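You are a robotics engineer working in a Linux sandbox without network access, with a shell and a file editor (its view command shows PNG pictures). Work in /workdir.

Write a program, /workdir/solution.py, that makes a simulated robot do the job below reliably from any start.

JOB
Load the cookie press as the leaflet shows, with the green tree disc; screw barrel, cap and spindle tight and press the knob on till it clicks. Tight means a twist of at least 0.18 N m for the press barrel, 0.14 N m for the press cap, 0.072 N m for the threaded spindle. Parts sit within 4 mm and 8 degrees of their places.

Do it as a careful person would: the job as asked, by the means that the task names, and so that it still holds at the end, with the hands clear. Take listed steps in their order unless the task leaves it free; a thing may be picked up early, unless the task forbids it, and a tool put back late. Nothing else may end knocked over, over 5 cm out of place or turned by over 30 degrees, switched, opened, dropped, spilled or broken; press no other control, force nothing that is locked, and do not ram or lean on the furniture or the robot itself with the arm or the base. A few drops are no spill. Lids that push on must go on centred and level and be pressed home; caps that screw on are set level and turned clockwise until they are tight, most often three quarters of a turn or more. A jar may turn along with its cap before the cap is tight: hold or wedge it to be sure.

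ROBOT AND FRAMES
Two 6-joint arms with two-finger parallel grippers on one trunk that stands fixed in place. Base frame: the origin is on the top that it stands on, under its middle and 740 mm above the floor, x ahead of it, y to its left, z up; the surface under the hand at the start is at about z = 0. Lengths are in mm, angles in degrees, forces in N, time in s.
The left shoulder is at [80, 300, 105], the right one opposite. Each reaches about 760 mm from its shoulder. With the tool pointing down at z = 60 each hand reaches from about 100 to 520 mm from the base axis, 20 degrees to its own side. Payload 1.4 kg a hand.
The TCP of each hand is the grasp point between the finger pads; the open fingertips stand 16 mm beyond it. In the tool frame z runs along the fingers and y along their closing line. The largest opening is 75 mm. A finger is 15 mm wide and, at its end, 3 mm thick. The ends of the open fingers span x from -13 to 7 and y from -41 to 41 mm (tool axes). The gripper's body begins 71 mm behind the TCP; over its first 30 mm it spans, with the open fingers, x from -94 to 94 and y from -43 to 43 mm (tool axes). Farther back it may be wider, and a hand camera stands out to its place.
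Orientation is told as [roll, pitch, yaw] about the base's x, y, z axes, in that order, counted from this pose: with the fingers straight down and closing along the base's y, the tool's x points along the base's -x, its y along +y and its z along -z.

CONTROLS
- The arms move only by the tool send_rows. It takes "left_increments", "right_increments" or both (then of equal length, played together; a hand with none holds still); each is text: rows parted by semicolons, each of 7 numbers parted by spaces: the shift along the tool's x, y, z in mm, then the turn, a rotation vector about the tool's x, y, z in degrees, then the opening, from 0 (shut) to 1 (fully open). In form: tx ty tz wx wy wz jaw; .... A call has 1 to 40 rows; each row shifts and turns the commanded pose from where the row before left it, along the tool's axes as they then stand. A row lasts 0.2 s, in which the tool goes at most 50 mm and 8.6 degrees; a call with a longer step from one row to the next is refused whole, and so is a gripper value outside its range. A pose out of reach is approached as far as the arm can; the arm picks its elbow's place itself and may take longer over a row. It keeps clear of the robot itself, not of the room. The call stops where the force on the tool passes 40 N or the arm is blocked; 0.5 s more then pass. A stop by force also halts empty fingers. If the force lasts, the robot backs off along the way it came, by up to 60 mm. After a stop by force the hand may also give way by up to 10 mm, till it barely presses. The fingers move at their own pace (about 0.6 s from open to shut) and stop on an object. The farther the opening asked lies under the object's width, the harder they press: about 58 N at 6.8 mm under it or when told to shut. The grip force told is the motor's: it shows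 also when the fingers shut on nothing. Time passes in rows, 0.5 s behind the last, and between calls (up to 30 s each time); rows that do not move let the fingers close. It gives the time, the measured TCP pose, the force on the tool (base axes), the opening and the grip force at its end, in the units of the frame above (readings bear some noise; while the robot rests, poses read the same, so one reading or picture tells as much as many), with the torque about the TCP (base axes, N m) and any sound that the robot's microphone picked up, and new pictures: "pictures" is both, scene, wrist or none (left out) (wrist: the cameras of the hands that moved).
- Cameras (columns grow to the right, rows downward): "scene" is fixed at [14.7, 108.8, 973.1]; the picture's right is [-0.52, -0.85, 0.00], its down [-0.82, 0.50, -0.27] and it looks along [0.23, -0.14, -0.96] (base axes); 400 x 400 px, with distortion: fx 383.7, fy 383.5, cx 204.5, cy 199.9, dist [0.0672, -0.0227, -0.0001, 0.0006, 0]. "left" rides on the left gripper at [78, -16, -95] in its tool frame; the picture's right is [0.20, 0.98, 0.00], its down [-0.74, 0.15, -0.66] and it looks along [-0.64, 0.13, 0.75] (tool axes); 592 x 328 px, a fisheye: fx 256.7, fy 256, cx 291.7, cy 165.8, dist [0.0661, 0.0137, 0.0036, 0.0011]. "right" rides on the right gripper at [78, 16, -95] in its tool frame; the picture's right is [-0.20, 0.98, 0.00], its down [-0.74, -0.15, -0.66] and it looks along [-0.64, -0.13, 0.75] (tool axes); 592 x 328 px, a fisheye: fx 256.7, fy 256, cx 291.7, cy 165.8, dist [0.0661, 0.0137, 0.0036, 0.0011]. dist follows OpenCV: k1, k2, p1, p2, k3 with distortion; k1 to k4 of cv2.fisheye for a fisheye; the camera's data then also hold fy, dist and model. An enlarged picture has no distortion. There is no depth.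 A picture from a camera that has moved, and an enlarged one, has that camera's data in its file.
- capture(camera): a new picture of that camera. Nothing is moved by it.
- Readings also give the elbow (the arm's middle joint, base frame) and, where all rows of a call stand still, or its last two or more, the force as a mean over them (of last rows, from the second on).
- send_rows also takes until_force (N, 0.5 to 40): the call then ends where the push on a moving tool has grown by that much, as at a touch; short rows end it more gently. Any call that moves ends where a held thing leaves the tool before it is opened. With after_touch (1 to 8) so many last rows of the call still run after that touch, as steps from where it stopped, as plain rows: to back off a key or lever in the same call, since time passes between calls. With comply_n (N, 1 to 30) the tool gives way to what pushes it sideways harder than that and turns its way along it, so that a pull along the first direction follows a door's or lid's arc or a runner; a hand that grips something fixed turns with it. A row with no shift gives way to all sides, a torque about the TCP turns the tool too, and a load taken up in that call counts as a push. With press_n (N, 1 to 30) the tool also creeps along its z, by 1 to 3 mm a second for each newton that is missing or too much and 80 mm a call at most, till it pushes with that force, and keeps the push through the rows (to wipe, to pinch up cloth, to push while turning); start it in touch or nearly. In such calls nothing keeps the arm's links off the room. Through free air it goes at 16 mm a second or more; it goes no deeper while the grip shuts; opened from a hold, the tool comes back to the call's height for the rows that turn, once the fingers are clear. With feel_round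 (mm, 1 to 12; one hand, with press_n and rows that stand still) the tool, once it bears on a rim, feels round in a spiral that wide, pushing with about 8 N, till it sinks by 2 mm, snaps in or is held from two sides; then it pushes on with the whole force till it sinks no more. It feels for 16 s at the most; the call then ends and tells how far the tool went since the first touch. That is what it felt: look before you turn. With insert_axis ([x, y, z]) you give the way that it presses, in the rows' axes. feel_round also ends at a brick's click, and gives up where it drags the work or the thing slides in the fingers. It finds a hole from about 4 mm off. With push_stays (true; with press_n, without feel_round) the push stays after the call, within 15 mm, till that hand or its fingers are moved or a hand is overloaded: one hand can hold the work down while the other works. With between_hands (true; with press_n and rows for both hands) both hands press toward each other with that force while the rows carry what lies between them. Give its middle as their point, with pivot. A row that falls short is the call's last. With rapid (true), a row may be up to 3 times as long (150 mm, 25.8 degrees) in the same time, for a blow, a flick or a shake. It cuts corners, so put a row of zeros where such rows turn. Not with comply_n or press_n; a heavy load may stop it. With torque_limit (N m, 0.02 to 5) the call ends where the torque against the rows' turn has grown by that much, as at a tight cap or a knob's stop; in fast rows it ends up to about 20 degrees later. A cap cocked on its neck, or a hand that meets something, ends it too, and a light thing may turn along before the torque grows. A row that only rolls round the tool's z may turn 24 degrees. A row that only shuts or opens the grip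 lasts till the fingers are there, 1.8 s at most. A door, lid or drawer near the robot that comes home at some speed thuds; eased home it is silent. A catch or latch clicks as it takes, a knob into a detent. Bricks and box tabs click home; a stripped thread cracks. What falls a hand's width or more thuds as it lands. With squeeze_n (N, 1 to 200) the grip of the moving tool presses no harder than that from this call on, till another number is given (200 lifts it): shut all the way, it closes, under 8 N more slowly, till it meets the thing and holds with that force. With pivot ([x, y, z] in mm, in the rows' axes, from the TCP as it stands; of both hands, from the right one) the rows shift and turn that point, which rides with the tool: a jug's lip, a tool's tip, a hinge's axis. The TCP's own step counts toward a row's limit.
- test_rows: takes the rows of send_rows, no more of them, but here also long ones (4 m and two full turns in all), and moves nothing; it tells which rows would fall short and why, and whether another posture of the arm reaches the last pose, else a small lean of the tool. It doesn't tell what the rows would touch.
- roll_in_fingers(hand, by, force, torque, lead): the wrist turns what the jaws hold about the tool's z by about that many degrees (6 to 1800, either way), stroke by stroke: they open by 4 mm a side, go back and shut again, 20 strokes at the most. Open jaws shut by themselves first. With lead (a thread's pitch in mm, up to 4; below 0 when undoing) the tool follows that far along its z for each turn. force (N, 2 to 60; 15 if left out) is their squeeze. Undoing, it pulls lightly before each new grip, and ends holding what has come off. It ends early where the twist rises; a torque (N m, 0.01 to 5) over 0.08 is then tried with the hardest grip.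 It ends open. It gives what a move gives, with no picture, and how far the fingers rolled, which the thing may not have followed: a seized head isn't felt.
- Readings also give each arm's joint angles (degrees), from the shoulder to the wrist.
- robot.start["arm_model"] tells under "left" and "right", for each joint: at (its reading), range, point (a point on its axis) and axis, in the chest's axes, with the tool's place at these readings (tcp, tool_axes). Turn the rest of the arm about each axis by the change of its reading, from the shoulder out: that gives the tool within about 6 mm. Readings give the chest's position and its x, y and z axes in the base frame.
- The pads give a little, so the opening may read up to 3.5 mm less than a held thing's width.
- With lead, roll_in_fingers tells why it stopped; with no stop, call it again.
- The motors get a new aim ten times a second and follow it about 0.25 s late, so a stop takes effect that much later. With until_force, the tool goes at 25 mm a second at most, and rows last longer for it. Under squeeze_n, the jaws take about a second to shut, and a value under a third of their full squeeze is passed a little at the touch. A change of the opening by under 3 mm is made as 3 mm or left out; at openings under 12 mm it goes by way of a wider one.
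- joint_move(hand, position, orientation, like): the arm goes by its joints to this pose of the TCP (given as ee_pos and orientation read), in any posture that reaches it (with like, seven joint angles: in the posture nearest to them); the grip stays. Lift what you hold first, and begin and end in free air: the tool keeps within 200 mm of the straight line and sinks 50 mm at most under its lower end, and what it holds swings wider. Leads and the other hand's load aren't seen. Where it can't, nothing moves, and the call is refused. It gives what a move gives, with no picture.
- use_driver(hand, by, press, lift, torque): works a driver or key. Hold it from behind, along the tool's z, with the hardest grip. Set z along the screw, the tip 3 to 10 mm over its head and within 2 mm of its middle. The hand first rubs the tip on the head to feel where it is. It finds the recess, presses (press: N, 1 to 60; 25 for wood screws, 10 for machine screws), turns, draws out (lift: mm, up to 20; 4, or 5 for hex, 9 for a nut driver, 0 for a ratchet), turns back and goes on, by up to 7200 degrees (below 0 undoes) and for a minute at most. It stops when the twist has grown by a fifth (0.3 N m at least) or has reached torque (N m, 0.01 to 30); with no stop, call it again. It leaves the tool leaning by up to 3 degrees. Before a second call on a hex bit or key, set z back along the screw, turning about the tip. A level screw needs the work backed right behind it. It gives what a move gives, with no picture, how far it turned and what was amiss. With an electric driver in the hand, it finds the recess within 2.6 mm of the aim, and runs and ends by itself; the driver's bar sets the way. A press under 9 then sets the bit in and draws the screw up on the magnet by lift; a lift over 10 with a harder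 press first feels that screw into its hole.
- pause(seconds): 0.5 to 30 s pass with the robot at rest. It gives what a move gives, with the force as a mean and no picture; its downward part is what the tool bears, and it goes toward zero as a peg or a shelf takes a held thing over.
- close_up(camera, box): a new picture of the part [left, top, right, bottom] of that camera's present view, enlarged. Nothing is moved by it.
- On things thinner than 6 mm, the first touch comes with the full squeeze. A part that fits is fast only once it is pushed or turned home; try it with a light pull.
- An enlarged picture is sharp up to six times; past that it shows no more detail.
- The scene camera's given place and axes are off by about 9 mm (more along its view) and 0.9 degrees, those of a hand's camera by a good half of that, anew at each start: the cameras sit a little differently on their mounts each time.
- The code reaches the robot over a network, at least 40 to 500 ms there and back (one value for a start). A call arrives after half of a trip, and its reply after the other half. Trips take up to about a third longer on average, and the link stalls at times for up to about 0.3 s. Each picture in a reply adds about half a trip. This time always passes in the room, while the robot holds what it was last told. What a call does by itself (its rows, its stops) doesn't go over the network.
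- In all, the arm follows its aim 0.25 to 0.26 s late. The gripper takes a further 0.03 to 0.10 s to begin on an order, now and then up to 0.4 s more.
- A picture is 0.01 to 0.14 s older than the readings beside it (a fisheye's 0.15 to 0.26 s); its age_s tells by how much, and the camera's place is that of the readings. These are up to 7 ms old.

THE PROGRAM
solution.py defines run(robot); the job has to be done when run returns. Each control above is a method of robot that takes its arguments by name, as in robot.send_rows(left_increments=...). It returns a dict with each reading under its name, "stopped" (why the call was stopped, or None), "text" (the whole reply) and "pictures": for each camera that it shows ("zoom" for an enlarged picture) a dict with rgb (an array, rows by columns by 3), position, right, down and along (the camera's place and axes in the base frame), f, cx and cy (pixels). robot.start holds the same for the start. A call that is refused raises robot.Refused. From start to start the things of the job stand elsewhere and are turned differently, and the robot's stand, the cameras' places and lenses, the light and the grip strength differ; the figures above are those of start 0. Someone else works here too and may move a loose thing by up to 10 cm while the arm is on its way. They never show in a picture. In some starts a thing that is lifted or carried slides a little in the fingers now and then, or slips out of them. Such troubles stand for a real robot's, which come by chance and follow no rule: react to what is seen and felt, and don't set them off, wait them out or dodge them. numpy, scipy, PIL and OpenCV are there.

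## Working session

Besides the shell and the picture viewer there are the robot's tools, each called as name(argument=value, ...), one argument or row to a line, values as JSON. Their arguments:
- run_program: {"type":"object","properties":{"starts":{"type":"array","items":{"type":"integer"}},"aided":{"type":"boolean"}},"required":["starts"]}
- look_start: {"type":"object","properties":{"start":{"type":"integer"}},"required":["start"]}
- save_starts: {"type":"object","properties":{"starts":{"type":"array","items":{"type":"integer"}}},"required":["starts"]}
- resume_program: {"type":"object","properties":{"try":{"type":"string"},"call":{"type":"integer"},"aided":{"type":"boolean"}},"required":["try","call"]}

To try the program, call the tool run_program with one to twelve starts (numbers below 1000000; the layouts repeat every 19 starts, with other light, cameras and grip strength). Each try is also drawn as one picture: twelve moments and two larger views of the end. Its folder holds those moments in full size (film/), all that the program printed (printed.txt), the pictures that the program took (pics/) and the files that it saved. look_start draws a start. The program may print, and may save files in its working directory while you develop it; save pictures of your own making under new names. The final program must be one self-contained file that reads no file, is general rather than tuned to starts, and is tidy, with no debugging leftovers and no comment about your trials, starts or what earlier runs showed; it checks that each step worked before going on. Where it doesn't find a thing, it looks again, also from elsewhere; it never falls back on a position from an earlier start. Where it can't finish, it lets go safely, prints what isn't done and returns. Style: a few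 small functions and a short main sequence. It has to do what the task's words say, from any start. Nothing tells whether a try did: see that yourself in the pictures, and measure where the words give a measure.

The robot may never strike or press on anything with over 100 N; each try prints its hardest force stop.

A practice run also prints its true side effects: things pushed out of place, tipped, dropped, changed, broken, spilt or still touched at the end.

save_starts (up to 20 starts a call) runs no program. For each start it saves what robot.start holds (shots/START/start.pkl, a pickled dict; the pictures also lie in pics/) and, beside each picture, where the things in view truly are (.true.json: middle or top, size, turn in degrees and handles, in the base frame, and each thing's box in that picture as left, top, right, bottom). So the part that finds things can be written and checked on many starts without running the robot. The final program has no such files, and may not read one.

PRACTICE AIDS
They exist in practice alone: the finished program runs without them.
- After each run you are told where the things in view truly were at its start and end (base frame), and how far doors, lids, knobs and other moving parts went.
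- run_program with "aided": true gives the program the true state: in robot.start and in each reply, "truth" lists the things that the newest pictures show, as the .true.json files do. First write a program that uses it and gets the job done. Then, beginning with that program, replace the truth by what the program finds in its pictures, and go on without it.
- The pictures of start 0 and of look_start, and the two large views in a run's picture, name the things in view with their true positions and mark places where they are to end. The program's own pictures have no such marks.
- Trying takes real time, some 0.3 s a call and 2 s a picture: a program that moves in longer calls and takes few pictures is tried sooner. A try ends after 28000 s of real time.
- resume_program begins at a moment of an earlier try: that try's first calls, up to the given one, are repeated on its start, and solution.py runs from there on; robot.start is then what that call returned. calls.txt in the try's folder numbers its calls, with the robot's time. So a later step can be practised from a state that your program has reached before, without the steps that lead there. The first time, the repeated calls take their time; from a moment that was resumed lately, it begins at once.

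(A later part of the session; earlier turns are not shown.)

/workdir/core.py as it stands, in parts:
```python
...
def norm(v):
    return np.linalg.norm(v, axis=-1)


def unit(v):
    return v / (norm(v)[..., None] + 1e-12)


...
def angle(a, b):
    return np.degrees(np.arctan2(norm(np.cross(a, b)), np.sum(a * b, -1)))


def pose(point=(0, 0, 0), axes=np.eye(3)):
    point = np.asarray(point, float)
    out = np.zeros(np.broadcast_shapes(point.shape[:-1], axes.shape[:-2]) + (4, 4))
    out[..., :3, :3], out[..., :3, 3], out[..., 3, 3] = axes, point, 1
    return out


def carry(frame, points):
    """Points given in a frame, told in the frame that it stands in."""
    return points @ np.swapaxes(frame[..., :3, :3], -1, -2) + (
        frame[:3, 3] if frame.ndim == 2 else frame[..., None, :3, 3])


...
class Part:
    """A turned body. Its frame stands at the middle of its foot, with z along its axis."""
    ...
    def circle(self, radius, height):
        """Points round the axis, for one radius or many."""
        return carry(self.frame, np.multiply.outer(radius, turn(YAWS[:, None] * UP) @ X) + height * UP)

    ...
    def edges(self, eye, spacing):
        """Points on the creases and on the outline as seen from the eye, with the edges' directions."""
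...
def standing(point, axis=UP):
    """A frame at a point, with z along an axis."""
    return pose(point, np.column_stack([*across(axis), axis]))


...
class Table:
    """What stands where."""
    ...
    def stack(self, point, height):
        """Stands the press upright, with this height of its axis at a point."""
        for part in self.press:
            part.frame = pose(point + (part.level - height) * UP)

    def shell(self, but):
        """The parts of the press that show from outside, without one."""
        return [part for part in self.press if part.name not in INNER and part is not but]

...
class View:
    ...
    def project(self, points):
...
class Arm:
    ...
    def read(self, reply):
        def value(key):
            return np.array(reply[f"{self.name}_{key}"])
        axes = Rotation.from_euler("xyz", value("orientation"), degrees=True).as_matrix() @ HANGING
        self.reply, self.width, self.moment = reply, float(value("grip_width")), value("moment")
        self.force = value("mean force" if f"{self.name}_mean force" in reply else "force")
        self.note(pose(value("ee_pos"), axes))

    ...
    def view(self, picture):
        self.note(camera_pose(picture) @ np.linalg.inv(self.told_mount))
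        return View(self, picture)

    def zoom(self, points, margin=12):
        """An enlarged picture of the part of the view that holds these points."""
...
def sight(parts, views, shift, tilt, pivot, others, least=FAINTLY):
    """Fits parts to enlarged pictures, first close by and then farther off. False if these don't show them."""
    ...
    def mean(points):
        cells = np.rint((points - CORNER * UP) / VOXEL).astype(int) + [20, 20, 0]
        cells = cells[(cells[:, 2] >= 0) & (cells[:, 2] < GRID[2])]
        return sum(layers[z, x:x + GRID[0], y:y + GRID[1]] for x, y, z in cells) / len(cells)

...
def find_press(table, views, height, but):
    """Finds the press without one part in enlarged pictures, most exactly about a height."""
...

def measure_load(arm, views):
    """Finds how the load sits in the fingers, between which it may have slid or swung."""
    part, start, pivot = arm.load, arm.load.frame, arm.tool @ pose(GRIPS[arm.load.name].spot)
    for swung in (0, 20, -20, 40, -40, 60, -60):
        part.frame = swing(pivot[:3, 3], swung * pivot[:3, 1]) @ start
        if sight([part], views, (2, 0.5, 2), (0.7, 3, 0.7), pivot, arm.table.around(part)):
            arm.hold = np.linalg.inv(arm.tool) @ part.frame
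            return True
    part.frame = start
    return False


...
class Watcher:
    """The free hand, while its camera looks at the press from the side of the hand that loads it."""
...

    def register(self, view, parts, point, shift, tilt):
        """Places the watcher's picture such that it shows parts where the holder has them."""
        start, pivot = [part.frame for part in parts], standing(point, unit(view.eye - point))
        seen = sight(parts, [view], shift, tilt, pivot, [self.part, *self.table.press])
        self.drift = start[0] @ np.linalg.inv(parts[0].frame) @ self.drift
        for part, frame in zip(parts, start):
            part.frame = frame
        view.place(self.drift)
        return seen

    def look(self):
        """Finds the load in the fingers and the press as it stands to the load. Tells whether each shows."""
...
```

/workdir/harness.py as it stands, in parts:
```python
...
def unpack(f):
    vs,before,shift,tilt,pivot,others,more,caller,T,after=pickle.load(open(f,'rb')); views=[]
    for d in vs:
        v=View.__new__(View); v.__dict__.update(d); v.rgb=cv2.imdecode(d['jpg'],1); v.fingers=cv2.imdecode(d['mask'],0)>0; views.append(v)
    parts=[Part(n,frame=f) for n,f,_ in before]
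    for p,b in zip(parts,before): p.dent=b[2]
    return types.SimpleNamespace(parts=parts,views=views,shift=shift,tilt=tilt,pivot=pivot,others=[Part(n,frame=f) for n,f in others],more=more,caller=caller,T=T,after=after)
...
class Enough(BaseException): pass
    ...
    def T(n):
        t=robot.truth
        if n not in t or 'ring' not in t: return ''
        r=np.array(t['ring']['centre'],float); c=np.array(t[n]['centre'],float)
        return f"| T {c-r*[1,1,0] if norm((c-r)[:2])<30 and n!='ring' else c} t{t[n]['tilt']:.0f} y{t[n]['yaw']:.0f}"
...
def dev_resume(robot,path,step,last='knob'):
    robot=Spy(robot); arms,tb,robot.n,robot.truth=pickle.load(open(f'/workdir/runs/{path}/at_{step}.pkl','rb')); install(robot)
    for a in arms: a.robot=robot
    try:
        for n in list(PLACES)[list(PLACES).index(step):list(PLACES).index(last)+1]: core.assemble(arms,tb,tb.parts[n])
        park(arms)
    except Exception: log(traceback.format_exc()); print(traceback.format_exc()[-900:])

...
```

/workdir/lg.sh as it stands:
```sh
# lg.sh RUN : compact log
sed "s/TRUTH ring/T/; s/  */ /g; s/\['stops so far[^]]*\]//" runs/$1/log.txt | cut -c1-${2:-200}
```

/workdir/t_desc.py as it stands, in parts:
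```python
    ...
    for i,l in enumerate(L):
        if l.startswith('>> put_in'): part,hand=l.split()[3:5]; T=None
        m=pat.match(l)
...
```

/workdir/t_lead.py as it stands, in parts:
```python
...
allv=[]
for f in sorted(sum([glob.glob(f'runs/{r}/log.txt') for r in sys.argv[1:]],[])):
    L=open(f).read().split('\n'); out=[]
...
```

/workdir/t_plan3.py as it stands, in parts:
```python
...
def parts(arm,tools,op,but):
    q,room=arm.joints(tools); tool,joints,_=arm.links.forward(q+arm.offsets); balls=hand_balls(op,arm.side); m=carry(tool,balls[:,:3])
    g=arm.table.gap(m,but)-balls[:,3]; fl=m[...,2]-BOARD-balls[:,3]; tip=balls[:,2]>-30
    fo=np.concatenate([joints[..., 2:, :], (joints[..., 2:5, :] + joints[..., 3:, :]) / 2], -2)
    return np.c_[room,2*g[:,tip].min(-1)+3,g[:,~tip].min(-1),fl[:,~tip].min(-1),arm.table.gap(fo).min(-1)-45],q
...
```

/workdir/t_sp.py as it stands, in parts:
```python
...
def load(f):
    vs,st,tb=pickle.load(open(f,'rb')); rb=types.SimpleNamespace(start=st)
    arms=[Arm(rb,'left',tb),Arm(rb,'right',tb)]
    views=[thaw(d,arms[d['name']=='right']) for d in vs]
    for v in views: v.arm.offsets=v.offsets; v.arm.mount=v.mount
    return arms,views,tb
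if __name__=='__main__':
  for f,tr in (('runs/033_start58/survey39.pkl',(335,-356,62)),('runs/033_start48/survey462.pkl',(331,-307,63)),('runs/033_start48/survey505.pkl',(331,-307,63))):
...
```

```bash
cd /workdir; sh lg.sh 044_start66 330 | grep -v "^ #" | sed -n '/SPINDLE/,$p' | tail -n +71 | grep -v FAILED | cut -c1-330 | head -40; cd runs; python ../mont.py ../tmp/m.png 2 0.55 044_start66/f438_162*.jpg 044_start66/f444_166*.jpg 044_start66/f438_163*.jpg 044_start66/f456_175*.jpg
```

```text
>> withdraw 474 left
>> withdraw 475 right
<< vantages left score 16.6
 fit f477_196_ring find_press [0.38, 0.38] at [159.3 -25.8 3.6] moved [-0.6 -1. -2. ] tilt 0.6 by 0.6 | T [162. -28. 11.] t0 y147
!! spindle: the spindle is not where it should be
>> withdraw 477 left
>> withdraw 478 right
>> search 478 spindle
<< find cross disc 0.12
<< find star disc 0.18
<< find knob 0.17
<< find spindle 0.10
<< chart ring [160. -25. 15.] t0 disc [160. -25. 15.] t0 barrel [160. -25. 69.] t0 dough [160. -25. 56.] t0 piston [160. -25. 107.] t0 cap [160. -25. 123.] t0 cross disc [173. 151. 27.] t2 star disc [165. 273. 27.] t2 knob [166. 273. 25.] t6 spindle [ 96. -215. 61.] t8
<< stance left score 14.5 pitch 45 aside False
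!! spindle: the spindle is not where it should be
>> withdraw 516 left
>> withdraw 517 right
>> search 517 spindle
<< find cross disc 0.16
<< find star disc 0.22
<< find knob 0.19
<< find spindle 0.10
<< chart ring [160. -25. 15.] t0 disc [160. -25. 15.] t0 barrel [160. -25. 69.] t0 dough [160. -25. 56.] t0 piston [160. -25. 107.] t0 cap [160. -25. 123.] t0 cross disc [173. 151. 28.] t3 star disc [166. 273. 26.] t5 knob [ 157. -168. 19.] t5 spindle [ 91. -211. 65.] t5
<< stance left score 13.6 pitch 45 aside False
!! spindle: the spindle is not where it should be
END 553 1585.9 cpu 307
```

View /workdir/tmp/m.png

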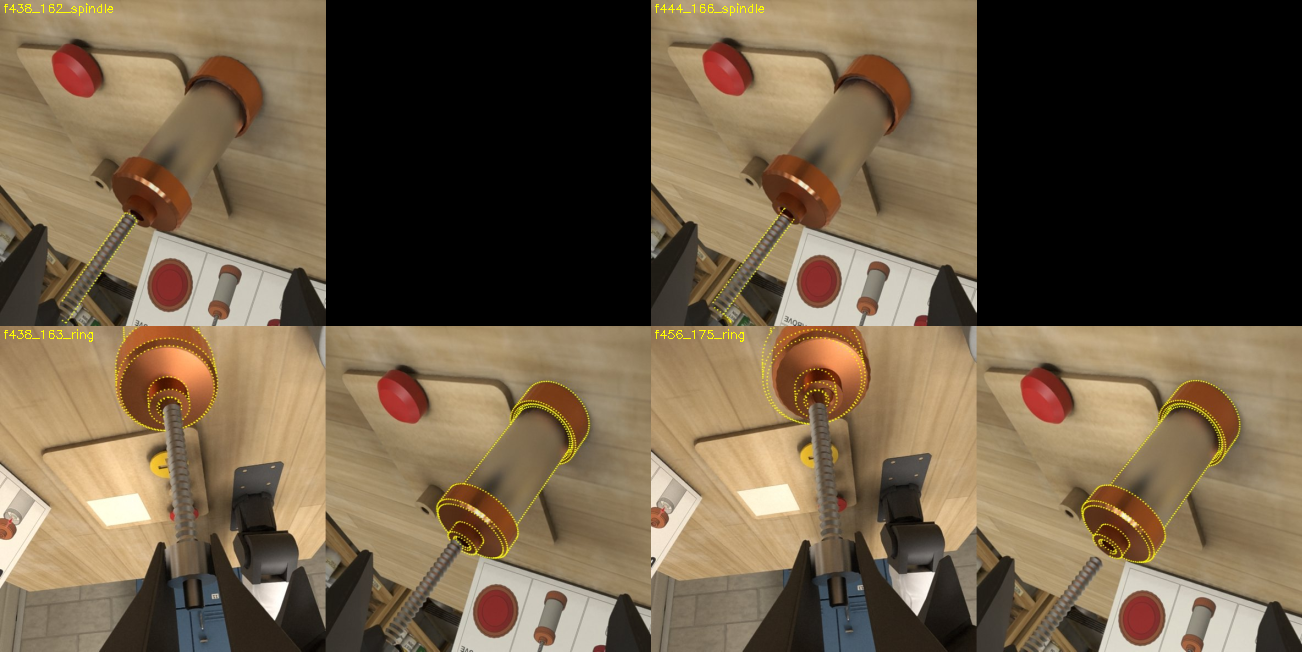

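```bash
cd /workdir; cat > t_look.py <<'E'
"""replay Watcher.look on logged pictures: python t_look.py VARIANT parts runs.. -> tmp/look_VARIANT.pkl"""
from harness import *
import re,copy,multiprocessing as mp
def sequences(run):
    seqs=[]; cur=None; files=[]
    for l in open(run+'/log.txt'):
        if l.startswith('>> put_in'): cur=(run,l.split()[3],[]); seqs.append(cur); files=[]
        elif cur and l.strip().startswith('fit '): files.append((l.split()[1],l.split()[2]))
        elif cur and l.startswith('<< look'): cur[2].append(files); files=[]
    return [s for s in seqs if s[2]]
class V(View):
    def place(s,drift=np.eye(4)):
        s.tool=drift@s.base; s.frame=s.tool@s.mnt; s.eye=s.frame[:3,3]
def wrapv(v,base=None):
    v.__class__=V; v.mnt=np.linalg.inv(v.tool)@v.frame; v.base=v.tool if base is None else base; v.place(); return v
def replay(seq):
    run,name,looks=seq; out=[]; base=None; tb=Table(); part=Part(name)
    holder=types.SimpleNamespace(load=part,table=tb); other=types.SimpleNamespace(parked=True); holder.other=other; w=None
    for files in looks:
        get=lambda c,k:next((unpack(f'{run}/{f}.pkl') for f,cc in files[::k] if cc==c),None)
        ml=get('measure_load',1); fp=get('find_press',1); rg=get('register',1)
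        hv=wrapv(ml.views[0])
        if w is None:
            tb.press=fp.parts+[p for p in fp.others if p.name in INNER and p.name!=name]; z=tb.top=tb.press[0].at(0)[2]
            for p in tb.press: p.level=p.at(0)[2]-z
            tb.parts={p.name:p for p in [*tb.press,part]}; part.dent=ml.parts[0].dent
            holder.hold=np.linalg.inv(hv.tool)@ml.parts[0].frame; w=Watcher(holder)
        holder.tool=hv.tool; part.frame=hv.tool@holder.hold; holder.zoom=lambda *a:hv
        if rg and rg.parts[0].name=='ring':
            sv=wrapv(rg.views[0],base); base=sv.base; other.parked=False; other.zoom=lambda *a:sv
        ok=VAR(w); T=ml.T
        if name not in T or 'ring' not in T: continue
        t=np.array(T[name]['centre'],float)-T['ring']['centre']; e=part.middle-tb.press[0].middle
        out.append((run.split('/')[-1],name,files[0][0][:4],all(ok),other.parked,e-t,angle(part.axis,UP),T[name]['tilt'],t))
    return out
if __name__=='__main__':
    import variants; VAR=getattr(variants,sys.argv[1]); names=sys.argv[2].split(',')
    seqs=[s for r in sys.argv[3:] for d in sorted(glob.glob('/workdir/runs/'+r)) for s in sequences(d) if s[1] in names or names==['all']]
    res=sum(mp.Pool(2).map(replay,seqs,1),[]); pickle.dump(res,open(f'/workdir/tmp/look_{sys.argv[1]}_{sys.argv[2]}.pkl','wb'))
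    for n in PLACES:
        r=[x for x in res if x[1]==n]
        if not r: continue
        e=np.array([x[5] for x in r]); d=norm(e[:,:2]); runs=np.array([x[0] for x in r])
        sc=np.concatenate([e[runs==k]-np.median(e[runs==k],0) for k in set(runs)])
        print(n,len(r),'fail',sum(not x[3] for x in r),'lat mean %.2f p90 %.2f max %.2f'%(d.mean(),np.percentile(d,90),d.max()),'scatter %.2f'%np.sqrt((sc[:,:2]**2).sum(1).mean()),'z %.2f sd %.2f scatter %.2f'%(e[:,2].mean(),e[:,2].std(),sc[:,2].std()),'worst',*[f'{r[k][0][-2:]}{r[k][2]}:{d[k]:.1f}' for k in np.argsort(-d)[:5]])
E
cat > variants.py <<'E'
from harness import *
def old(w): return Watcher.look(w)
E
time OMP_NUM_THREADS=1 python t_look.py old spindle '044_*' '033_*'
```

```text
spindle 115 fail 0 lat mean 1.81 p90 2.85 max 4.34 scatter 1.10 z 0.22 sd 1.29 scatter 1.07 worst 50f403:4.3 51f380:3.7 56f380:3.7 69f364:3.2 70f438:3.1
real	4m39.862s
user	7m45.873s
sys	0m0.837s
```

```bash
cd /workdir; python - <<'E'
s=open('t_look.py').read()
s=s.replace("T[name]['tilt'],t))\n    return out","T[name]['tilt'],t,part.at(0)-tb.press[0].middle,hv.tool,holder.hold,part.height))\n    return out")
s=s[:s.index("    for n in PLACES:\n        r=[x")]+"    report(res)\n"
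s=s.replace("if __name__","""def report(res,show=False):
    for n in PLACES:
        r=[x for x in res if x[1]==n]
        if not r: continue
        runs=np.array([x[0] for x in r]); e=np.zeros((len(r),3)); sc=e.copy()
        for k in set(runs):
            idx=np.flatnonzero(runs==k); ax=unit(np.median([r[i][11][:3,2] for i in idx],0))
            e[idx]=[r[i][9]-(r[i][8]-r[i][12]/2*r[i][10][:3,:3]@ax) for i in idx]; sc[idx]=e[idx]-np.median(e[idx],0)
            if show: print(k,*[np.round(v,1) for v in e[idx]])
        d=norm(e[:,:2]); s=norm(sc[:,:2])
        print(n,len(r),'fail',sum(not x[3] for x in r),'lat mean %.2f p90 %.2f max %.2f'%(d.mean(),np.percentile(d,90),d.max()),'scatter %.2f'%np.sqrt((s**2).mean()),'z %.2f sd %.2f scatter %.2f'%(e[:,2].mean(),e[:,2].std(),sc[:,2].std()),'worst',*[f'{r[k][0][-2:]}{r[k][2]}:{s[k]:.1f}' for k in np.argsort(-s)[:6]])
if __name__""")
open('t_look.py','w').write(s)
E
cat >> variants.py <<'E'

def register(self,view,parts,pivot,shift,tilt):
    start=[p.frame for p in parts]
    seen=sight(parts,[view],shift,tilt,pivot,[self.part,*self.table.press])
    move=start[0]@np.linalg.inv(parts[0].frame); self.drift=move@self.drift
    for p,f in zip(parts,start): p.frame=f
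    view.place(self.drift); return seen,move
def v1(self,slack=0.4,far=2.5):
    table, part, ring = self.table, self.part, self.table.press[0]
    own=self.holder.zoom()
    steady=find_press(table,[own],self.rim,part); held=measure_load(self.holder,[own])
    if steady and held and not self.arm.parked:
        spot=ring.at(self.rim)
        self.drift = pose(spot - carry(np.linalg.inv(self.drift), spot))
        side=self.arm.zoom(); side.place(self.drift)
        if register(self,side,table.shell(part),standing(spot,unit(side.eye-spot)),3,self.rim/300)[0]:
            for k in range(2):
                if k: measure_load(self.holder,[own,side])
                spot=ring.at(self.rim)
                _,move=register(self,side,[part],standing(part.at(0),unit(own.eye-spot)),(slack,slack,far/(1+k)),0)
                table.stack(carry(move,spot),self.rim)
    return held,steady
E
(time OMP_NUM_THREADS=1 python t_look.py v1 spindle '044_*' '033_start5*') 2>&1 | grep -v "^$\|user\|sys"; (time OMP_NUM_THREADS=1 python t_look.py old spindle '044_*' '033_start5*') 2>&1 | grep -v "^$\|user\|sys"
```

```text
spindle 82 fail 0 lat mean 1.67 p90 2.88 max 6.01 scatter 1.13 z 0.51 sd 1.28 scatter 1.25 worst 50f403:5.0 51f380:2.9 56f359:2.4 70f438:2.4 53f411:2.4 56f380:2.2
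real	2m16.926s
spindle 82 fail 0 lat mean 1.94 p90 3.04 max 4.82 scatter 1.30 z 0.35 sd 1.38 scatter 1.15 worst 56f380:4.2 56f385:3.4 50f403:3.2 71f539:2.6 51f380:2.4 70f435:2.3
real	2m43.430s
```

```bash
cd /workdir; cat > t_show.py <<'E'
from t_look import *
np.set_printoptions(linewidth=250,precision=1,suppress=True)
R=[pickle.load(open(f'tmp/look_{v}_{sys.argv[1]}.pkl','rb')) for v in sys.argv[2:]]
runs=sorted({x[0] for x in R[0]})
for k in runs:
    for name in PLACES:
      for v,res in zip(sys.argv[2:],R):
        r=[x for x in res if x[0]==k and x[1]==name]
        if not r: continue
        ax=unit(np.median([x[11][:3,2] for x in r],0)); y=unit(r[-1][10][:3,1]*[1,1,0]); B=np.array([np.cross(y,UP),y,UP])
        e=[B@(x[9]-(x[8]-x[12]/2*x[10][:3,:3]@ax)) for x in r]
        print(k[-2:],name[:3],v.ljust(3),*['%4.1f,%4.1f,%4.1f%s'%(*a,' |' if x[3] else '!|') for a,x in zip(e,r)][:9])
E
python t_show.py spindle old v1
```

```text
50 spi old -1.0,-1.8, 0.3 | -0.9,-1.3, 1.3 |  0.0,-1.3,-0.9 | -1.2,-1.2, 1.3 |  0.5,-1.0, 0.4 | -1.6,-1.3, 1.3 | -0.9,-1.4, 1.2 | -2.7,-4.0,-0.2 |
50 spi v1  -0.3,-1.4, 1.0 | -0.2,-1.2, 1.2 |  0.4,-0.3,-0.5 | -0.6,-1.2, 2.0 | -0.1,-0.5,-0.3 | -0.2,-1.4, 1.3 | -1.2,-1.2, 1.4 | -4.1,-4.4,-0.7 |
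51 spi old -1.7,-2.4, 0.6 | -1.2,-1.4, 0.7 | -2.3,-1.5, 1.8 |  0.3,-1.3,-0.4 | -2.5,-1.7, 1.5 | -0.1,-1.4, 1.8 | -0.2,-1.1, 1.7 | -3.6,-2.5,-0.2 |
51 spi v1  -1.2,-2.6, 0.4 | -2.0,-1.6,-0.5 | -1.5,-1.9, 2.1 | -0.5,-1.1,-1.0 | -1.5,-2.0, 1.8 | -0.4,-1.4, 1.6 | -0.8,-1.2, 1.6 | -4.2,-2.3,-0.4 |
53 spi old -1.5,-1.7, 1.5 |  0.0,-0.5, 0.7 | -0.5,-0.7, 1.2 | -0.9,-1.3, 2.0 | -0.9,-0.7, 1.4 |  0.4,-2.7,-0.5 |
53 spi v1  -0.7,-1.4, 1.6 |  0.1,-0.9, 0.2 | -0.2,-0.5,-0.5 | -0.4,-0.3,-0.2 |  0.1, 0.4, 0.1 | -0.8,-3.0,-0.1 |
55 spi old -1.2,-1.6,-0.4 | -1.2,-1.1, 0.0 |  0.8,-2.3,-0.7 |
55 spi v1  -0.4,-1.6,-0.1 | -1.2,-0.9, 0.1 | -0.7,-2.7,-0.2 |
56 spi old -0.9,-2.3, 1.4 |  1.0,-0.6,-1.1 | -0.1,-0.1,-0.5 |  0.1,-0.6, 0.2 |  2.3, 3.0,-5.1 |  2.1, 2.1,-4.5 | -0.1,-2.0,-1.9 |
56 spi v1  -0.9,-2.3, 1.5 |  0.8, 0.3,-0.7 |  0.0, 0.1, 0.9 |  0.3,-0.3, 0.4 |  0.9, 2.0,-3.6 |  0.1,-0.1, 0.6 | -1.2,-1.5,-0.6 |
57 spi old -1.2,-1.7, 1.5 | -0.8,-1.5, 0.7 | -1.3,-1.8,-0.4 |
57 spi v1  -0.6,-1.7, 2.0 | -0.8,-1.1,-0.1 | -2.8,-1.7,-0.1 |
58 spi old -0.6,-1.5, 1.6 | -0.3,-0.8, 1.2 | -0.5,-0.8, 0.4 |  0.2,-2.0,-0.7 |
58 spi v1  -0.2,-0.8, 2.1 | -0.2,-0.6, 2.2 | -0.3,-0.9,-0.4 | -0.2,-1.6,-0.4 |
66 spi old -2.4,-1.5, 1.5 | -2.1,-0.8, 0.5 | -1.7,-0.7,-0.4 | -0.7,-1.2, 0.6 | -0.7,-0.5, 0.8 | -2.7,-1.4, 0.2 |
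66 spi v1  -1.8,-0.9, 2.1 | -1.7,-0.8, 2.1 | -1.3,-0.7, 1.6 | -1.1,-0.7, 1.7 | -1.2,-0.5, 1.9 | -2.4,-1.6, 0.8 |
68 spi old -1.3,-1.6, 1.0 | -1.7,-0.6, 1.5 | -0.9,-0.2, 1.4 | -1.0,-1.0, 2.1 | -0.4,-0.2, 1.9 |  0.6,-0.1, 0.3 |
68 spi v1  -0.1,-1.4, 1.4 |  0.3,-0.2,-0.8 | -0.0,-0.1,-0.4 |  0.3,-0.7,-0.5 | -0.4,-0.5, 1.6 |  0.3, 0.0,-0.8 |
69 spi old -2.3,-2.1, 1.2 | -1.1,-1.7, 0.2 | -1.1,-1.9,-0.5 | -2.1,-1.0,-0.3 |  0.2,-3.3,-1.3 |
69 spi v1  -1.5,-1.7, 1.3 | -1.4,-2.0, 2.0 | -1.5,-2.0, 1.9 | -1.3,-1.5, 1.9 | -1.4,-3.3,-0.6 |
70 spi old -1.6,-1.6, 1.5 | -1.3,-1.3, 1.4 | -0.8,-0.5,-1.5 | -1.0,-1.2, 1.3 | -1.7,-0.7, 1.7 |  0.7,-0.5, 0.6 |  1.1,-0.5,-1.4 | -2.5,-2.0,-0.8 |
70 spi v1  -1.0,-1.2, 1.7 | -0.8,-1.3, 1.9 | -1.3,-0.9, 1.9 | -0.7,-1.1, 1.5 | -2.0,-0.7, 1.3 | -0.5,-1.0,-0.4 | -0.2,-0.8,-2.8 | -3.3,-1.4,-0.5 |
71 spi old -0.1,-2.4, 0.7 | -3.0,-1.0, 0.9 | -1.7,-1.9, 2.2 | -0.4,-1.3, 0.7 |  1.5,-1.0,-0.7 | -2.2,-0.8, 2.2 | -0.1,-0.8, 0.1 | -0.5,-2.8, 0.5 |
71 spi v1  -0.2,-2.1, 0.9 | -0.0,-0.5,-0.7 | -1.0,-1.7, 2.0 | -0.7,-1.3,-0.4 |  0.4,-0.9,-0.0 | -0.6,-0.8,-0.4 |  0.3, 0.2,-1.1 | -1.2,-2.9,-0.1 |
76 spi old -1.0,-2.2, 1.3 | -1.3,-0.9, 0.4 | -1.8,-1.4, 1.6 | -0.4,-1.1,-0.2 | -0.3,-1.0,-1.4 | -0.6,-1.4,-3.5 | -1.0,-2.8,-2.3 |
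76 spi v1  -0.7,-2.0, 1.7 | -1.0,-0.4,-3.4 | -1.7,-2.3,-0.6 | -0.7,-0.6,-0.2 | -0.7,-1.1, 1.8 | -1.1,-1.8, 1.6 | -2.5,-3.1,-0.2 |
79 spi old -1.6,-2.6, 1.5 | -1.2,-0.6, 0.9 | -2.8,-0.9,-0.1 |
79 spi v1  -1.2,-0.6, 1.8 | -1.1,-1.2, 2.2 | -2.6,-0.9,-0.4 |
```

```bash
cd /workdir; cat > t_tip.py <<'E'
from t_look import *
ims=[]
for run in ['044_start66','044_start68','044_start69','044_start79']:
    s=[s for s in sequences('/workdir/runs/'+run) if s[1]=='spindle'][0]
    for files in s[2][:1]:
        f=[f for f,c in files if c=='register'][-1]; d=unpack(f'{s[0]}/{f}.pkl'); p=d.parts[0]; p.frame=d.after; v=d.views[0]
        c=v.project(p.at(5)).astype(int); K=7; im=cv2.resize(cv2.copyMakeBorder(v.rgb,30,30,30,30,0)[c[1]:c[1]+60,c[0]:c[0]+60,::-1],None,fx=K,fy=K,interpolation=cv2.INTER_CUBIC); im2=im.copy()
        for q in v.project(p.edges(v.eye,1.0)[0]): cv2.circle(im2,tuple(((q-c+30.5)*K).astype(int)),1,(0,255,255),-1)
        ims.append(np.vstack([im,im2]))
cv2.imwrite('/workdir/tmp/m.png',np.hstack(ims))
E
python t_tip.py
```

```text
(no output)
```

View /workdir/tmp/m.png

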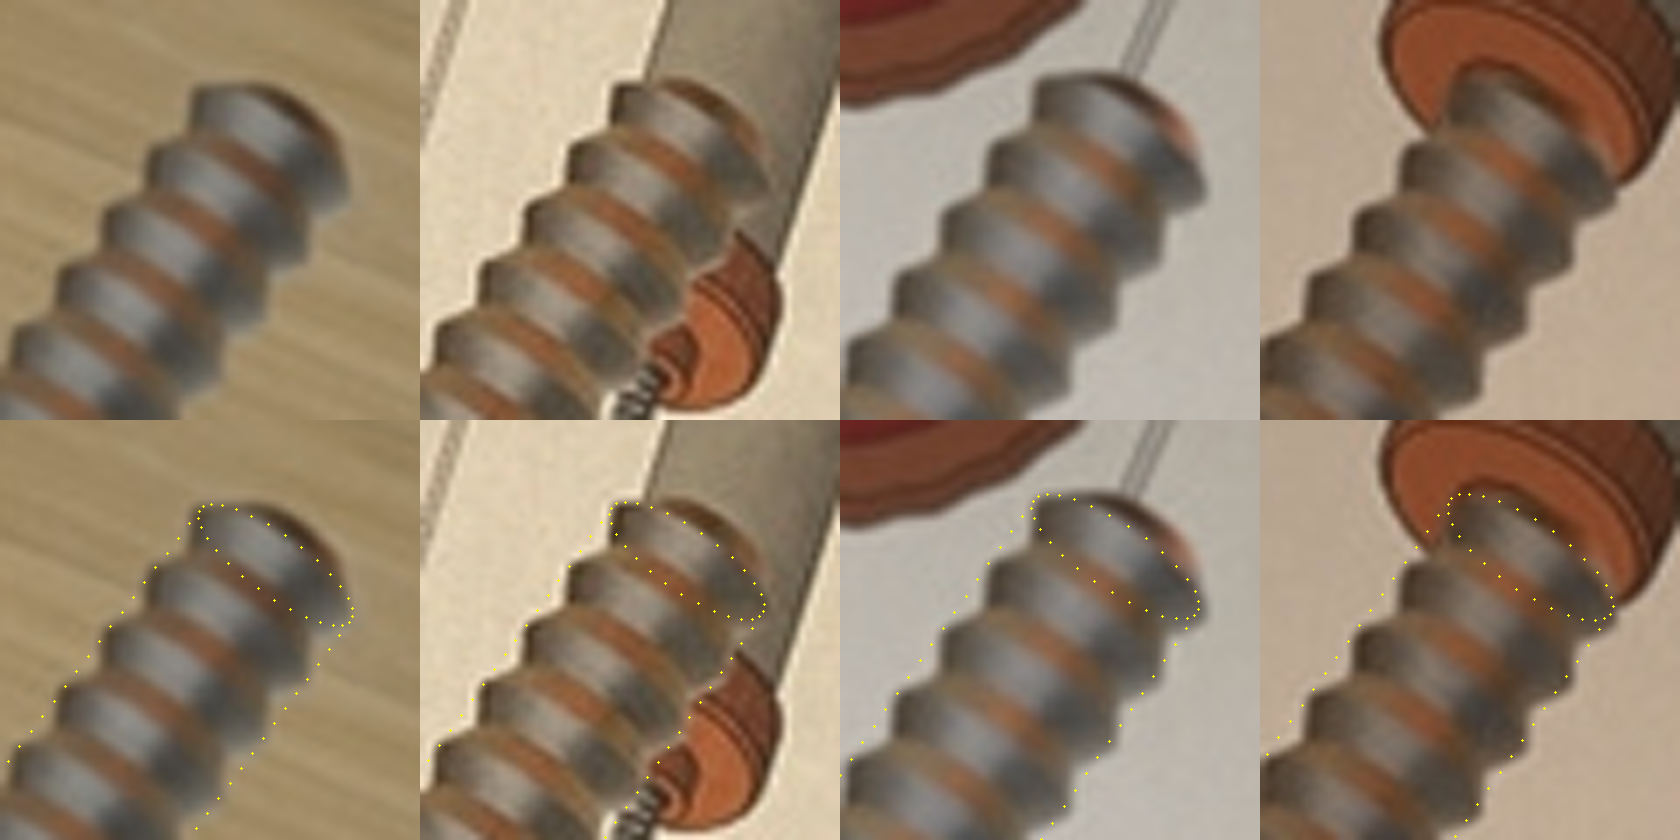

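```bash
cd /workdir; cat >> variants.py <<'E'
top=SECTIONS['spindle'][3:]
if sys.argv[1].endswith('c'): SECTIONS['spindle']=[(0,0),(3.7,0),(4.7,1.9),(4.7,82)]+top
if sys.argv[1].endswith('z'): SECTIONS['spindle']=[(0,0)]+[(4+k%2,2*k) for k in range(41)]+[(4,82)]+top
v1c=v1z=v1
E
sed -i "s/            idx=np.flatnonzero(runs==k); ax/            idx=np.flatnonzero(runs==k); ax/; s/d=norm(e\[:,:2\]); s=norm(sc\[:,:2\])/last=np.r_[runs[1:]!=runs[:-1],True]; sc[last]=0; d=norm(e[:,:2]); s=norm(sc[:,:2])/" t_look.py
for v in v1c v1z; do (time OMP_NUM_THREADS=1 python t_look.py $v spindle '044_*' '033_start5*') 2>&1 | grep -v "^$\|user\|sys"; done; python -c "
from t_look import *
for v in ('old','v1'): report(pickle.load(open(f'tmp/look_{v}_spindle.pkl','rb')))"; python t_show.py spindle v1c v1z
```

```text
spindle 82 fail 0 lat mean 1.70 p90 2.62 max 5.11 scatter 0.62 z -0.27 sd 0.55 scatter 0.40 worst 70f411:2.9 71f557:1.6 56f359:1.5 53f393:1.2 68f443:1.1 76f596:1.0
real	3m12.772s
spindle 82 fail 0 lat mean 2.04 p90 2.91 max 5.29 scatter 0.46 z -0.38 sd 0.35 scatter 0.27 worst 53f393:1.0 66f431:0.9 51f377:0.9 70f429:0.9 56f359:0.9 69f361:0.8
real	4m6.125s
spindle 82 fail 0 lat mean 1.94 p90 3.04 max 4.82 scatter 1.08 z 0.35 sd 1.38 scatter 1.04 worst 56f380:4.2 56f385:3.4 71f539:2.6 70f435:2.3 56f359:2.0 71f557:2.0
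spindle 82 fail 0 lat mean 1.67 p90 2.88 max 6.01 scatter 0.68 z 0.51 sd 1.28 scatter 1.13 worst 56f359:2.4 56f380:2.2 71f569:1.5 76f603:1.3 76f615:1.3 50f380:1.2
50 spi v1c -0.2,-1.5,-0.8 | -0.2,-1.6,-1.0 | -0.9,-1.9,-0.2 | -0.3,-1.2, 0.5 | -0.5,-1.2,-0.3 |  0.2,-1.4,-1.1 | -0.9,-1.4,-0.9 | -3.0,-4.2,-0.2 |
50 spi v1z -0.5,-2.1,-1.1 | -0.9,-2.1,-1.1 | -1.0,-2.1,-0.4 | -1.0,-2.1,-0.2 | -0.5,-1.4,-0.3 | -0.9,-2.4,-1.2 | -1.5,-2.0,-1.1 | -3.1,-4.2,-0.3 |
51 spi v1c -1.0,-2.4,-0.7 | -1.5,-1.7,-0.1 | -0.9,-1.6, 0.4 | -1.1,-1.4,-0.7 | -0.9,-1.9, 0.1 | -0.3,-1.6,-0.7 | -0.3,-1.1,-0.0 | -3.4,-2.3,-0.5 |
51 spi v1z -1.0,-2.7,-0.9 | -0.9,-2.4,-0.1 | -0.9,-2.1,-0.2 | -1.1,-1.5,-0.4 | -1.2,-2.5,-0.8 | -0.2,-2.0,-0.5 | -0.5,-1.5,-0.7 | -3.3,-2.8,-0.3 |
53 spi v1c -0.6,-1.4,-0.4 |  0.1,-0.6,-0.5 | -0.8,-1.9,-0.1 | -1.0,-1.5, 0.0 | -1.1,-1.6, 0.3 | -0.8,-3.1,-0.3 |
53 spi v1z -1.1,-2.2,-0.5 |  0.0,-0.9,-0.6 | -0.4,-1.5,-0.2 | -0.8,-1.9,-0.0 | -0.5,-1.0, 0.2 | -0.6,-3.9,-0.4 |
55 spi v1c -0.9,-1.9,-0.5 | -1.7,-1.5, 0.6 | -0.3,-2.9,-0.3 |
55 spi v1z -1.2,-1.9,-0.7 | -1.8,-1.6, 0.3 | -0.2,-2.7,-0.3 |
56 spi v1c -0.5,-2.0, 0.0 |  0.0,-1.0,-0.4 | -0.0,-0.2, 0.3 |  0.4,-0.5,-0.1 |  0.1, 0.2,-1.1 |  0.1,-0.3, 0.1 | -0.9,-1.6,-0.6 |
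56 spi v1z -0.7,-1.6,-0.4 | -0.4,-0.6,-0.4 | -0.5,-0.2, 0.0 |  0.3,-0.7,-0.2 | -0.8,-0.1,-0.4 |  0.0,-0.9,-0.3 | -2.2,-1.9,-0.4 |
57 spi v1c -0.3,-1.4, 0.4 | -0.5,-1.0,-0.2 | -0.9,-0.8,-2.6 |
57 spi v1z -0.6,-1.4, 0.2 | -0.6,-1.6,-0.3 | -2.2,-1.5, 0.0 |
58 spi v1c  0.1,-0.8, 0.3 | -0.4,-0.7, 0.4 | -0.2,-1.0, 0.2 | -0.5,-1.8,-0.2 |
58 spi v1z -0.1,-1.2, 0.1 | -0.1,-1.0, 0.2 | -0.3,-1.2, 0.1 | -0.4,-2.0,-0.0 |
66 spi v1c -1.4,-0.7, 0.4 | -1.8,-0.9, 0.1 | -1.4,-0.5,-0.6 | -1.0,-0.9,-0.1 | -1.1,-0.2, 0.1 | -1.0,-1.0,-0.4 |
66 spi v1z -2.4,-1.4,-0.1 | -1.6,-1.3,-0.0 | -1.5,-1.0,-0.7 | -1.5,-1.5,-0.7 | -1.1,-0.6,-0.3 | -1.0,-1.3,-0.7 |
68 spi v1c  0.4,-1.4,-0.5 | -0.3,-0.5,-0.6 | -0.1,-0.2,-0.6 | -0.2,-1.0,-0.3 |  0.2,-0.3,-0.1 | -0.1, 0.1,-0.7 |
68 spi v1z -0.2,-1.7,-1.0 | -0.1,-1.0,-0.6 | -0.4,-0.9,-0.7 | -0.5,-1.5,-0.4 | -0.3,-0.9,-0.7 | -0.7,-1.1,-0.8 |
69 spi v1c -1.0,-1.6,-0.4 | -1.6,-1.8,-0.1 | -1.6,-2.0,-0.2 | -1.2,-1.0, 0.2 | -0.4,-4.3,-1.7 |
69 spi v1z -1.6,-2.4,-1.0 | -1.6,-2.4,-0.4 | -1.9,-2.7,-0.6 | -1.6,-1.5,-0.4 | -0.5,-3.6,-0.4 |
70 spi v1c -0.9,-1.2, 0.1 | -1.0,-1.6,-0.5 |  0.2, 1.5,-2.4 | -0.2,-1.2, 0.5 | -1.6,-1.3,-0.4 | -0.3,-1.0,-0.2 | -0.3,-0.7,-0.7 | -3.2,-1.8,-0.6 |
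70 spi v1z -1.0,-1.6,-0.2 | -0.6,-1.5,-0.4 | -0.9,-1.5,-0.3 | -0.4,-1.6,-0.0 | -0.9,-1.5,-0.4 | -0.0,-1.0,-0.4 | -0.3,-1.3,-0.9 | -2.4,-2.7,-0.5 |
71 spi v1c -0.2,-2.0, 0.5 | -1.5,-2.2,-0.2 | -1.3,-2.3, 0.3 | -1.0,-2.0,-0.1 |  0.2,-0.9, 0.1 | -0.5,-1.2,-0.1 | -0.6,-1.4,-0.7 | -1.0,-3.1, 0.2 |
71 spi v1z -0.3,-2.2, 0.3 | -1.1,-1.8, 0.0 | -1.2,-2.1,-0.1 | -0.8,-1.6, 0.1 |  0.1,-1.5,-0.2 | -0.6,-1.2,-0.3 | -0.6,-1.5,-0.7 | -1.0,-3.0,-0.1 |
76 spi v1c -0.4,-2.0,-0.1 | -1.6,-0.8,-0.1 | -0.6,-1.1,-0.5 | -0.9,-0.9,-0.3 | -1.1,-1.1,-0.6 | -0.8,-1.4,-0.1 | -0.3,-2.3,-0.4 |
76 spi v1z -0.9,-2.4,-0.5 | -1.5,-1.3,-0.2 | -0.8,-1.8,-0.6 | -1.7,-1.8,-0.1 | -0.9,-1.8,-0.5 | -1.3,-2.1,-0.8 | -2.1,-3.3,-0.5 |
79 spi v1c -1.1,-0.5,-0.0 | -0.7,-0.9, 0.5 | -2.5,-0.9,-0.2 |
79 spi v1z -1.0,-1.1,-0.3 | -0.6,-1.4,-0.2 | -1.8,-1.2,-0.2 |
```

```bash
cd /workdir; (for v in v1z old; do OMP_NUM_THREADS=1 python t_look.py $v disc,barrel,dough,piston,cap,knob '044_*' '035_start69'; done > tmp/look1.txt 2>&1 &) ; sh lg.sh 044_start75 200 | grep -v "^ #" | sed -n '/BARREL/,/put_in/p' | grep -v "<< find [ckps]" | cut -c1-200 | head -70
```

```text
>> assemble 67 BARREL cpu 64
<< vantages right score 13.7
<< vantages left score 18.5
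 fit f069_017_barrel find_near [0.43, 0.43] at [271.4 -36. 31.2] moved [-0.1 1.4 4.8] tilt 84.6 by 1.7 | T [305. -1. 30.] t98 y-160
<< rim_edge 21.8 0.22
<< rim_edge 21 0.41
<< tell_ends axis [-0.53 -0.84 -0.09] | T [305. -1. 30.] t98 y-160
<< stance right score 14.5 pitch -55 aside False
<< stance right score 14.5 pitch -55 aside False
 fit f074_018_barrel find_near [0.4, 0.4] at [329. 53.9 40.3] moved [ 3. 1.1 -3.1] tilt 98.0 by 2.9 | T [305. -1. 30.] t98 y-160
 fit f081_019_barrel measure_load [0.36, 0.29] at [328. 52. 88.3] moved [-0.5 -1.5 -0.2] tilt 97.0 by 0.9 | T [306. -2. 78.] t97 y-159
<< take right w 46.4 | T [306. -2. 78.] t97 y-159
>> put_in 81 barrel right
```

```bash
cd /workdir; sh lg.sh 044_start75 200 | grep -v "^ #" | sed -n '/BARREL/,/DOUGH/p' | tail -n +14 | grep -v "<< find [ckpsd]\|register\|measure_load\|astray" | cut -c1-170 | head -70
```

```text
<< vantages left score 12.1
<< watcher left dist 246 slant 59 ease 23 side 30
 fit f086_020_ring find_press FAILED [0.16, 0.16] at [195. -74.5 3.7] moved [0. 0. 0.] tilt 0.0 by 0.0 | T [200. -79. 11.] t0 y-67
 fit f087_024_ring find_press [0.27, 0.27] at [195.6 -73.9 4.1] moved [0.6 0.6 0.4] tilt 0.1 by 0.1 | T [200. -79. 11.] t0 y-67
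<< look (True, True) est [-2.8 -2.5 41.9] drift [-2.4 -1.7 -4.1] | T [-4. -2. 95.] t2 y-52
 fit f093_028_ring find_press [0.27, 0.27] at [195.5 -74. 3.9] moved [-0.2 -0.2 0.1] tilt 0.3 by 0.3 | T [200. -79. 11.] t0 y-67
<< look (True, True) est [-1.3 -1.1 27.5] drift [-3.7 -3.1 -5.3] | T [-3. 0. 81.] t3 y-52
 fit f099_032_ring find_press [0.25, 0.26] at [196.8 -73.3 5.2] moved [1.3 0.9 1.4] tilt 0.3 by 0.3 | T [200. -79. 11.] t0 y-67
<< look (True, True) est [-2.3 -1.6 24.3] drift [-4.9 -4.3 -6.4] | T [-2. 0. 79.] t3 y-52
 fit f105_036_ring find_press [0.23, 0.24] at [198.5 -73.2 6.3] moved [1.7 0.1 2.2] tilt 0.7 by 0.7 | T [200. -79. 11.] t0 y-67
<< look (True, True) est [-1.3 -0.8 25.9] drift [-3.3 -3.5 -4.8] | T [ 0. 1. 81.] t3 y-52
 fit f111_040_ring find_press [0.25, 0.25] at [199.8 -73.3 6.6] moved [ 1.5 -0.3 2.1] tilt 0.2 by 0.2 | T [200. -79. 11.] t0 y-67
<< look (True, True) est [-1.5 -0.8 26.8] drift [-3.1 -5.2 -5.4] | T [ 0. 2. 82.] t3 y-52
 fit f117_044_ring find_press [0.25, 0.26] at [199.7 -72.9 7.2] moved [0. 0.4 2.3] tilt 0.7 by 0.7 | T [200. -79. 11.] t0 y-67
<< look (True, True) est [ 4.5 -0.9 25.2] drift [-0.4 -4.4 -4.2] | T [ 4. 2. 81.] t4 y-52
 fit f123_048_ring find_press [0.27, 0.28] at [199.3 -73. 7.9] moved [-0.4 -0.1 2.7] tilt 0.8 by 0.8 | T [200. -79. 11.] t0 y-67
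<< look (True, True) est [ 0.4 1. 27.5] drift [-0.8 -5.1 -4.1] | T [ 1. 4. 84.] t3 y-52
 fit f126_052_ring find_press [0.23, 0.24] at [199. -72. 7.] moved [-0.7 1.1 1.4] tilt 0.3 by 0.3 | T [200. -78. 11.] t0 y-67
<< look (True, True) est [ 0.5 0.7 17.1] drift [ 0.2 -3.7 3.8] | T [ 0. 4. 74.] t4 y-52
<< vantages right score 17.5
 fit f132_053_ring find_press [0.32, 0.32] at [196. -72.4 4.9] moved [-3.1 -0.4 -1. ] tilt 0.3 by 0.3 | T [200. -78. 11.] t0 y-67
 fit f132_054_barrel find_near FAILED [0.17, 0.21] at [195.9 -72.5 22.3] moved [0. 0. 0.] tilt 0.0 by 0.0 | T [ 221. -132. 40.] t100 y62
 fit f132_055_barrel find_near FAILED [0.13, 0.19] at [195.9 -90.4 25.5] moved [0. 0. 0.] tilt 20.0 by 0.0 | T [ 221. -132. 40.] t100 y62
 fit f132_056_barrel find_near FAILED [0.12, 0.14] at [211.4 -81.5 25.5] moved [0. 0. 0.] tilt 20.0 by 0.0 | T [ 221. -132. 40.] t100 y62
 fit f132_057_barrel find_near FAILED [0.16, 0.16] at [211.4 -63.5 25.5] moved [0. 0. 0.] tilt 20.0 by 0.0 | T [ 221. -132. 40.] t100 y62
 fit f132_058_barrel find_near FAILED [0.15, 0.15] at [195.9 -54.5 25.5] moved [0. 0. 0.] tilt 20.0 by 0.0 | T [ 221. -132. 40.] t100 y62
 fit f132_059_barrel find_near FAILED [0.14, 0.24] at [180.3 -63.5 25.5] moved [0. 0. 0.] tilt 20.0 by 0.0 | T [ 221. -132. 40.] t100 y62
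 fit f132_060_barrel find_near FAILED [0.19, 0.23] at [180.3 -81.5 25.5] moved [0. 0. 0.] tilt 20.0 by 0.0 | T [ 221. -132. 40.] t100 y62
!! barrel: the barrel is not where it should be
>> withdraw 132 left
>> withdraw 132 right
<< vantages right score 19.2
 fit f135_061_ring find_press [0.32, 0.32] at [195.5 -72. 4.8] moved [-0.4 0.5 -1. ] tilt 0.3 by 0.3 | T [200. -78. 11.] t0 y-67
 fit f135_062_barrel find_near FAILED [0.18, 0.21] at [195.5 -72. 22.2] moved [0. 0. 0.] tilt 0.0 by 0.0 | T [ 221. -132. 40.] t100 y62
 fit f135_063_barrel find_near FAILED [0.14, 0.19] at [195.5 -90. 25.3] moved [0. 0. 0.] tilt 20.0 by 0.0 | T [ 221. -132. 40.] t100 y62
 fit f135_064_barrel find_near FAILED [0.13, 0.17] at [211. -81. 25.3] moved [0. 0. 0.] tilt 20.0 by 0.0 | T [ 221. -132. 40.] t100 y62
 fit f135_065_barrel find_near FAILED [0.15, 0.16] at [211. -63.1 25.3] moved [0. 0. 0.] tilt 20.0 by 0.0 | T [ 221. -132. 40.] t100 y62
 fit f135_066_barrel find_near FAILED [0.14, 0.14] at [195.5 -54.1 25.3] moved [0. 0. 0.] tilt 20.0 by 0.0 | T [ 221. -132. 40.] t100 y62
 fit f135_067_barrel find_near FAILED [0.14, 0.23] at [179.9 -63.1 25.3] moved [0. 0. 0.] tilt 20.0 by 0.0 | T [ 221. -132. 40.] t100 y62
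 fit f135_068_barrel find_near FAILED [0.19, 0.23] at [179.9 -81. 25.3] moved [0. 0. 0.] tilt 20.0 by 0.0 | T [ 221. -132. 40.] t100 y62
!! barrel: the barrel is not where it should be
>> withdraw 135 left
>> withdraw 135 right
<< vantages right score 18.2
 fit f138_069_ring find_press [0.35, 0.35] at [195.9 -72.7 5.5] moved [ 0.4 -0.7 -0. ] tilt 0.2 by 0.2 | T [200. -78. 11.] t0 y-67
 fit f138_070_barrel find_near FAILED [0.17, 0.18] at [195.8 -72.8 22.9] moved [0. 0. 0.] tilt 0.0 by 0.0 | T [ 221. -132. 40.] t100 y62
 fit f138_071_barrel find_near FAILED [0.14, 0.19] at [195.8 -90.7 26.1] moved [0. 0. 0.] tilt 20.0 by 0.0 | T [ 221. -132. 40.] t100 y62
 fit f138_072_barrel find_near FAILED [0.16, 0.18] at [211.4 -81.8 26.1] moved [0. 0. 0.] tilt 20.0 by 0.0 | T [ 221. -132. 40.] t100 y62
 fit f138_073_barrel find_near FAILED [0.14, 0.17] at [211.4 -63.8 26.1] moved [0. 0. 0.] tilt 20.0 by 0.0 | T [ 221. -132. 40.] t100 y62
 fit f138_074_barrel find_near FAILED [0.17, 0.2] at [195.8 -54.8 26.1] moved [0. 0. 0.] tilt 20.0 by 0.0 | T [ 221. -132. 40.] t100 y62
 fit f138_075_barrel find_near FAILED [0.19, 0.24] at [180.3 -63.8 26.1] moved [0. 0. 0.] tilt 20.0 by 0.0 | T [ 221. -132. 40.] t100 y62
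 fit f138_076_barrel find_near FAILED [0.17, 0.24] at [180.3 -81.8 26.1] moved [0. 0. 0.] tilt 20.0 by 0.0 | T [ 221. -132. 40.] t100 y62
!! barrel: the barrel is not where it should be
>> withdraw 138 left
>> withdraw 138 right
>> search 139 barrel
<< find barrel 0.19
<< chart ring [196. -73. 17.] t0 disc [196. -73. 17.] t0 cross disc [180. 43. 26.] t1 star disc [170. 167. 25.] t1 knob [ 192. -296. 22.] t2 cap [ 299. -180. 23.] t2 doug
<< vantages right score 6.1
<< vantages left score 14.0
 fit f183_077_barrel find_near [0.38, 0.43] at [ 244. -171.4 38.3] moved [-1.5 9.2 7.9] tilt 80.5 by 3.1 | T [ 221. -132. 40.] t100 y62
<< rim_edge 21.8 0.26
<< rim_edge 21 0.51
<< tell_ends axis [ 0.47 -0.87 -0.17] | T [ 221. -132. 40.] t100 y62
<< stance right score 13.3 pitch -65 aside False
<< stance right score 13.3 pitch -65 aside False
 fit f189_078_barrel find_near [0.47, 0.48] at [196.6 -84.3 54.2] moved [ 1.6 -4. -2.2] tilt 100.3 by 0.8 | T [ 221. -132. 40.] t100 y62
<< take right w 46.1 | T [ 219. -132. 91.] t100 y67
>> put_in 197 barrel right
<< vantages left score 12.9
```

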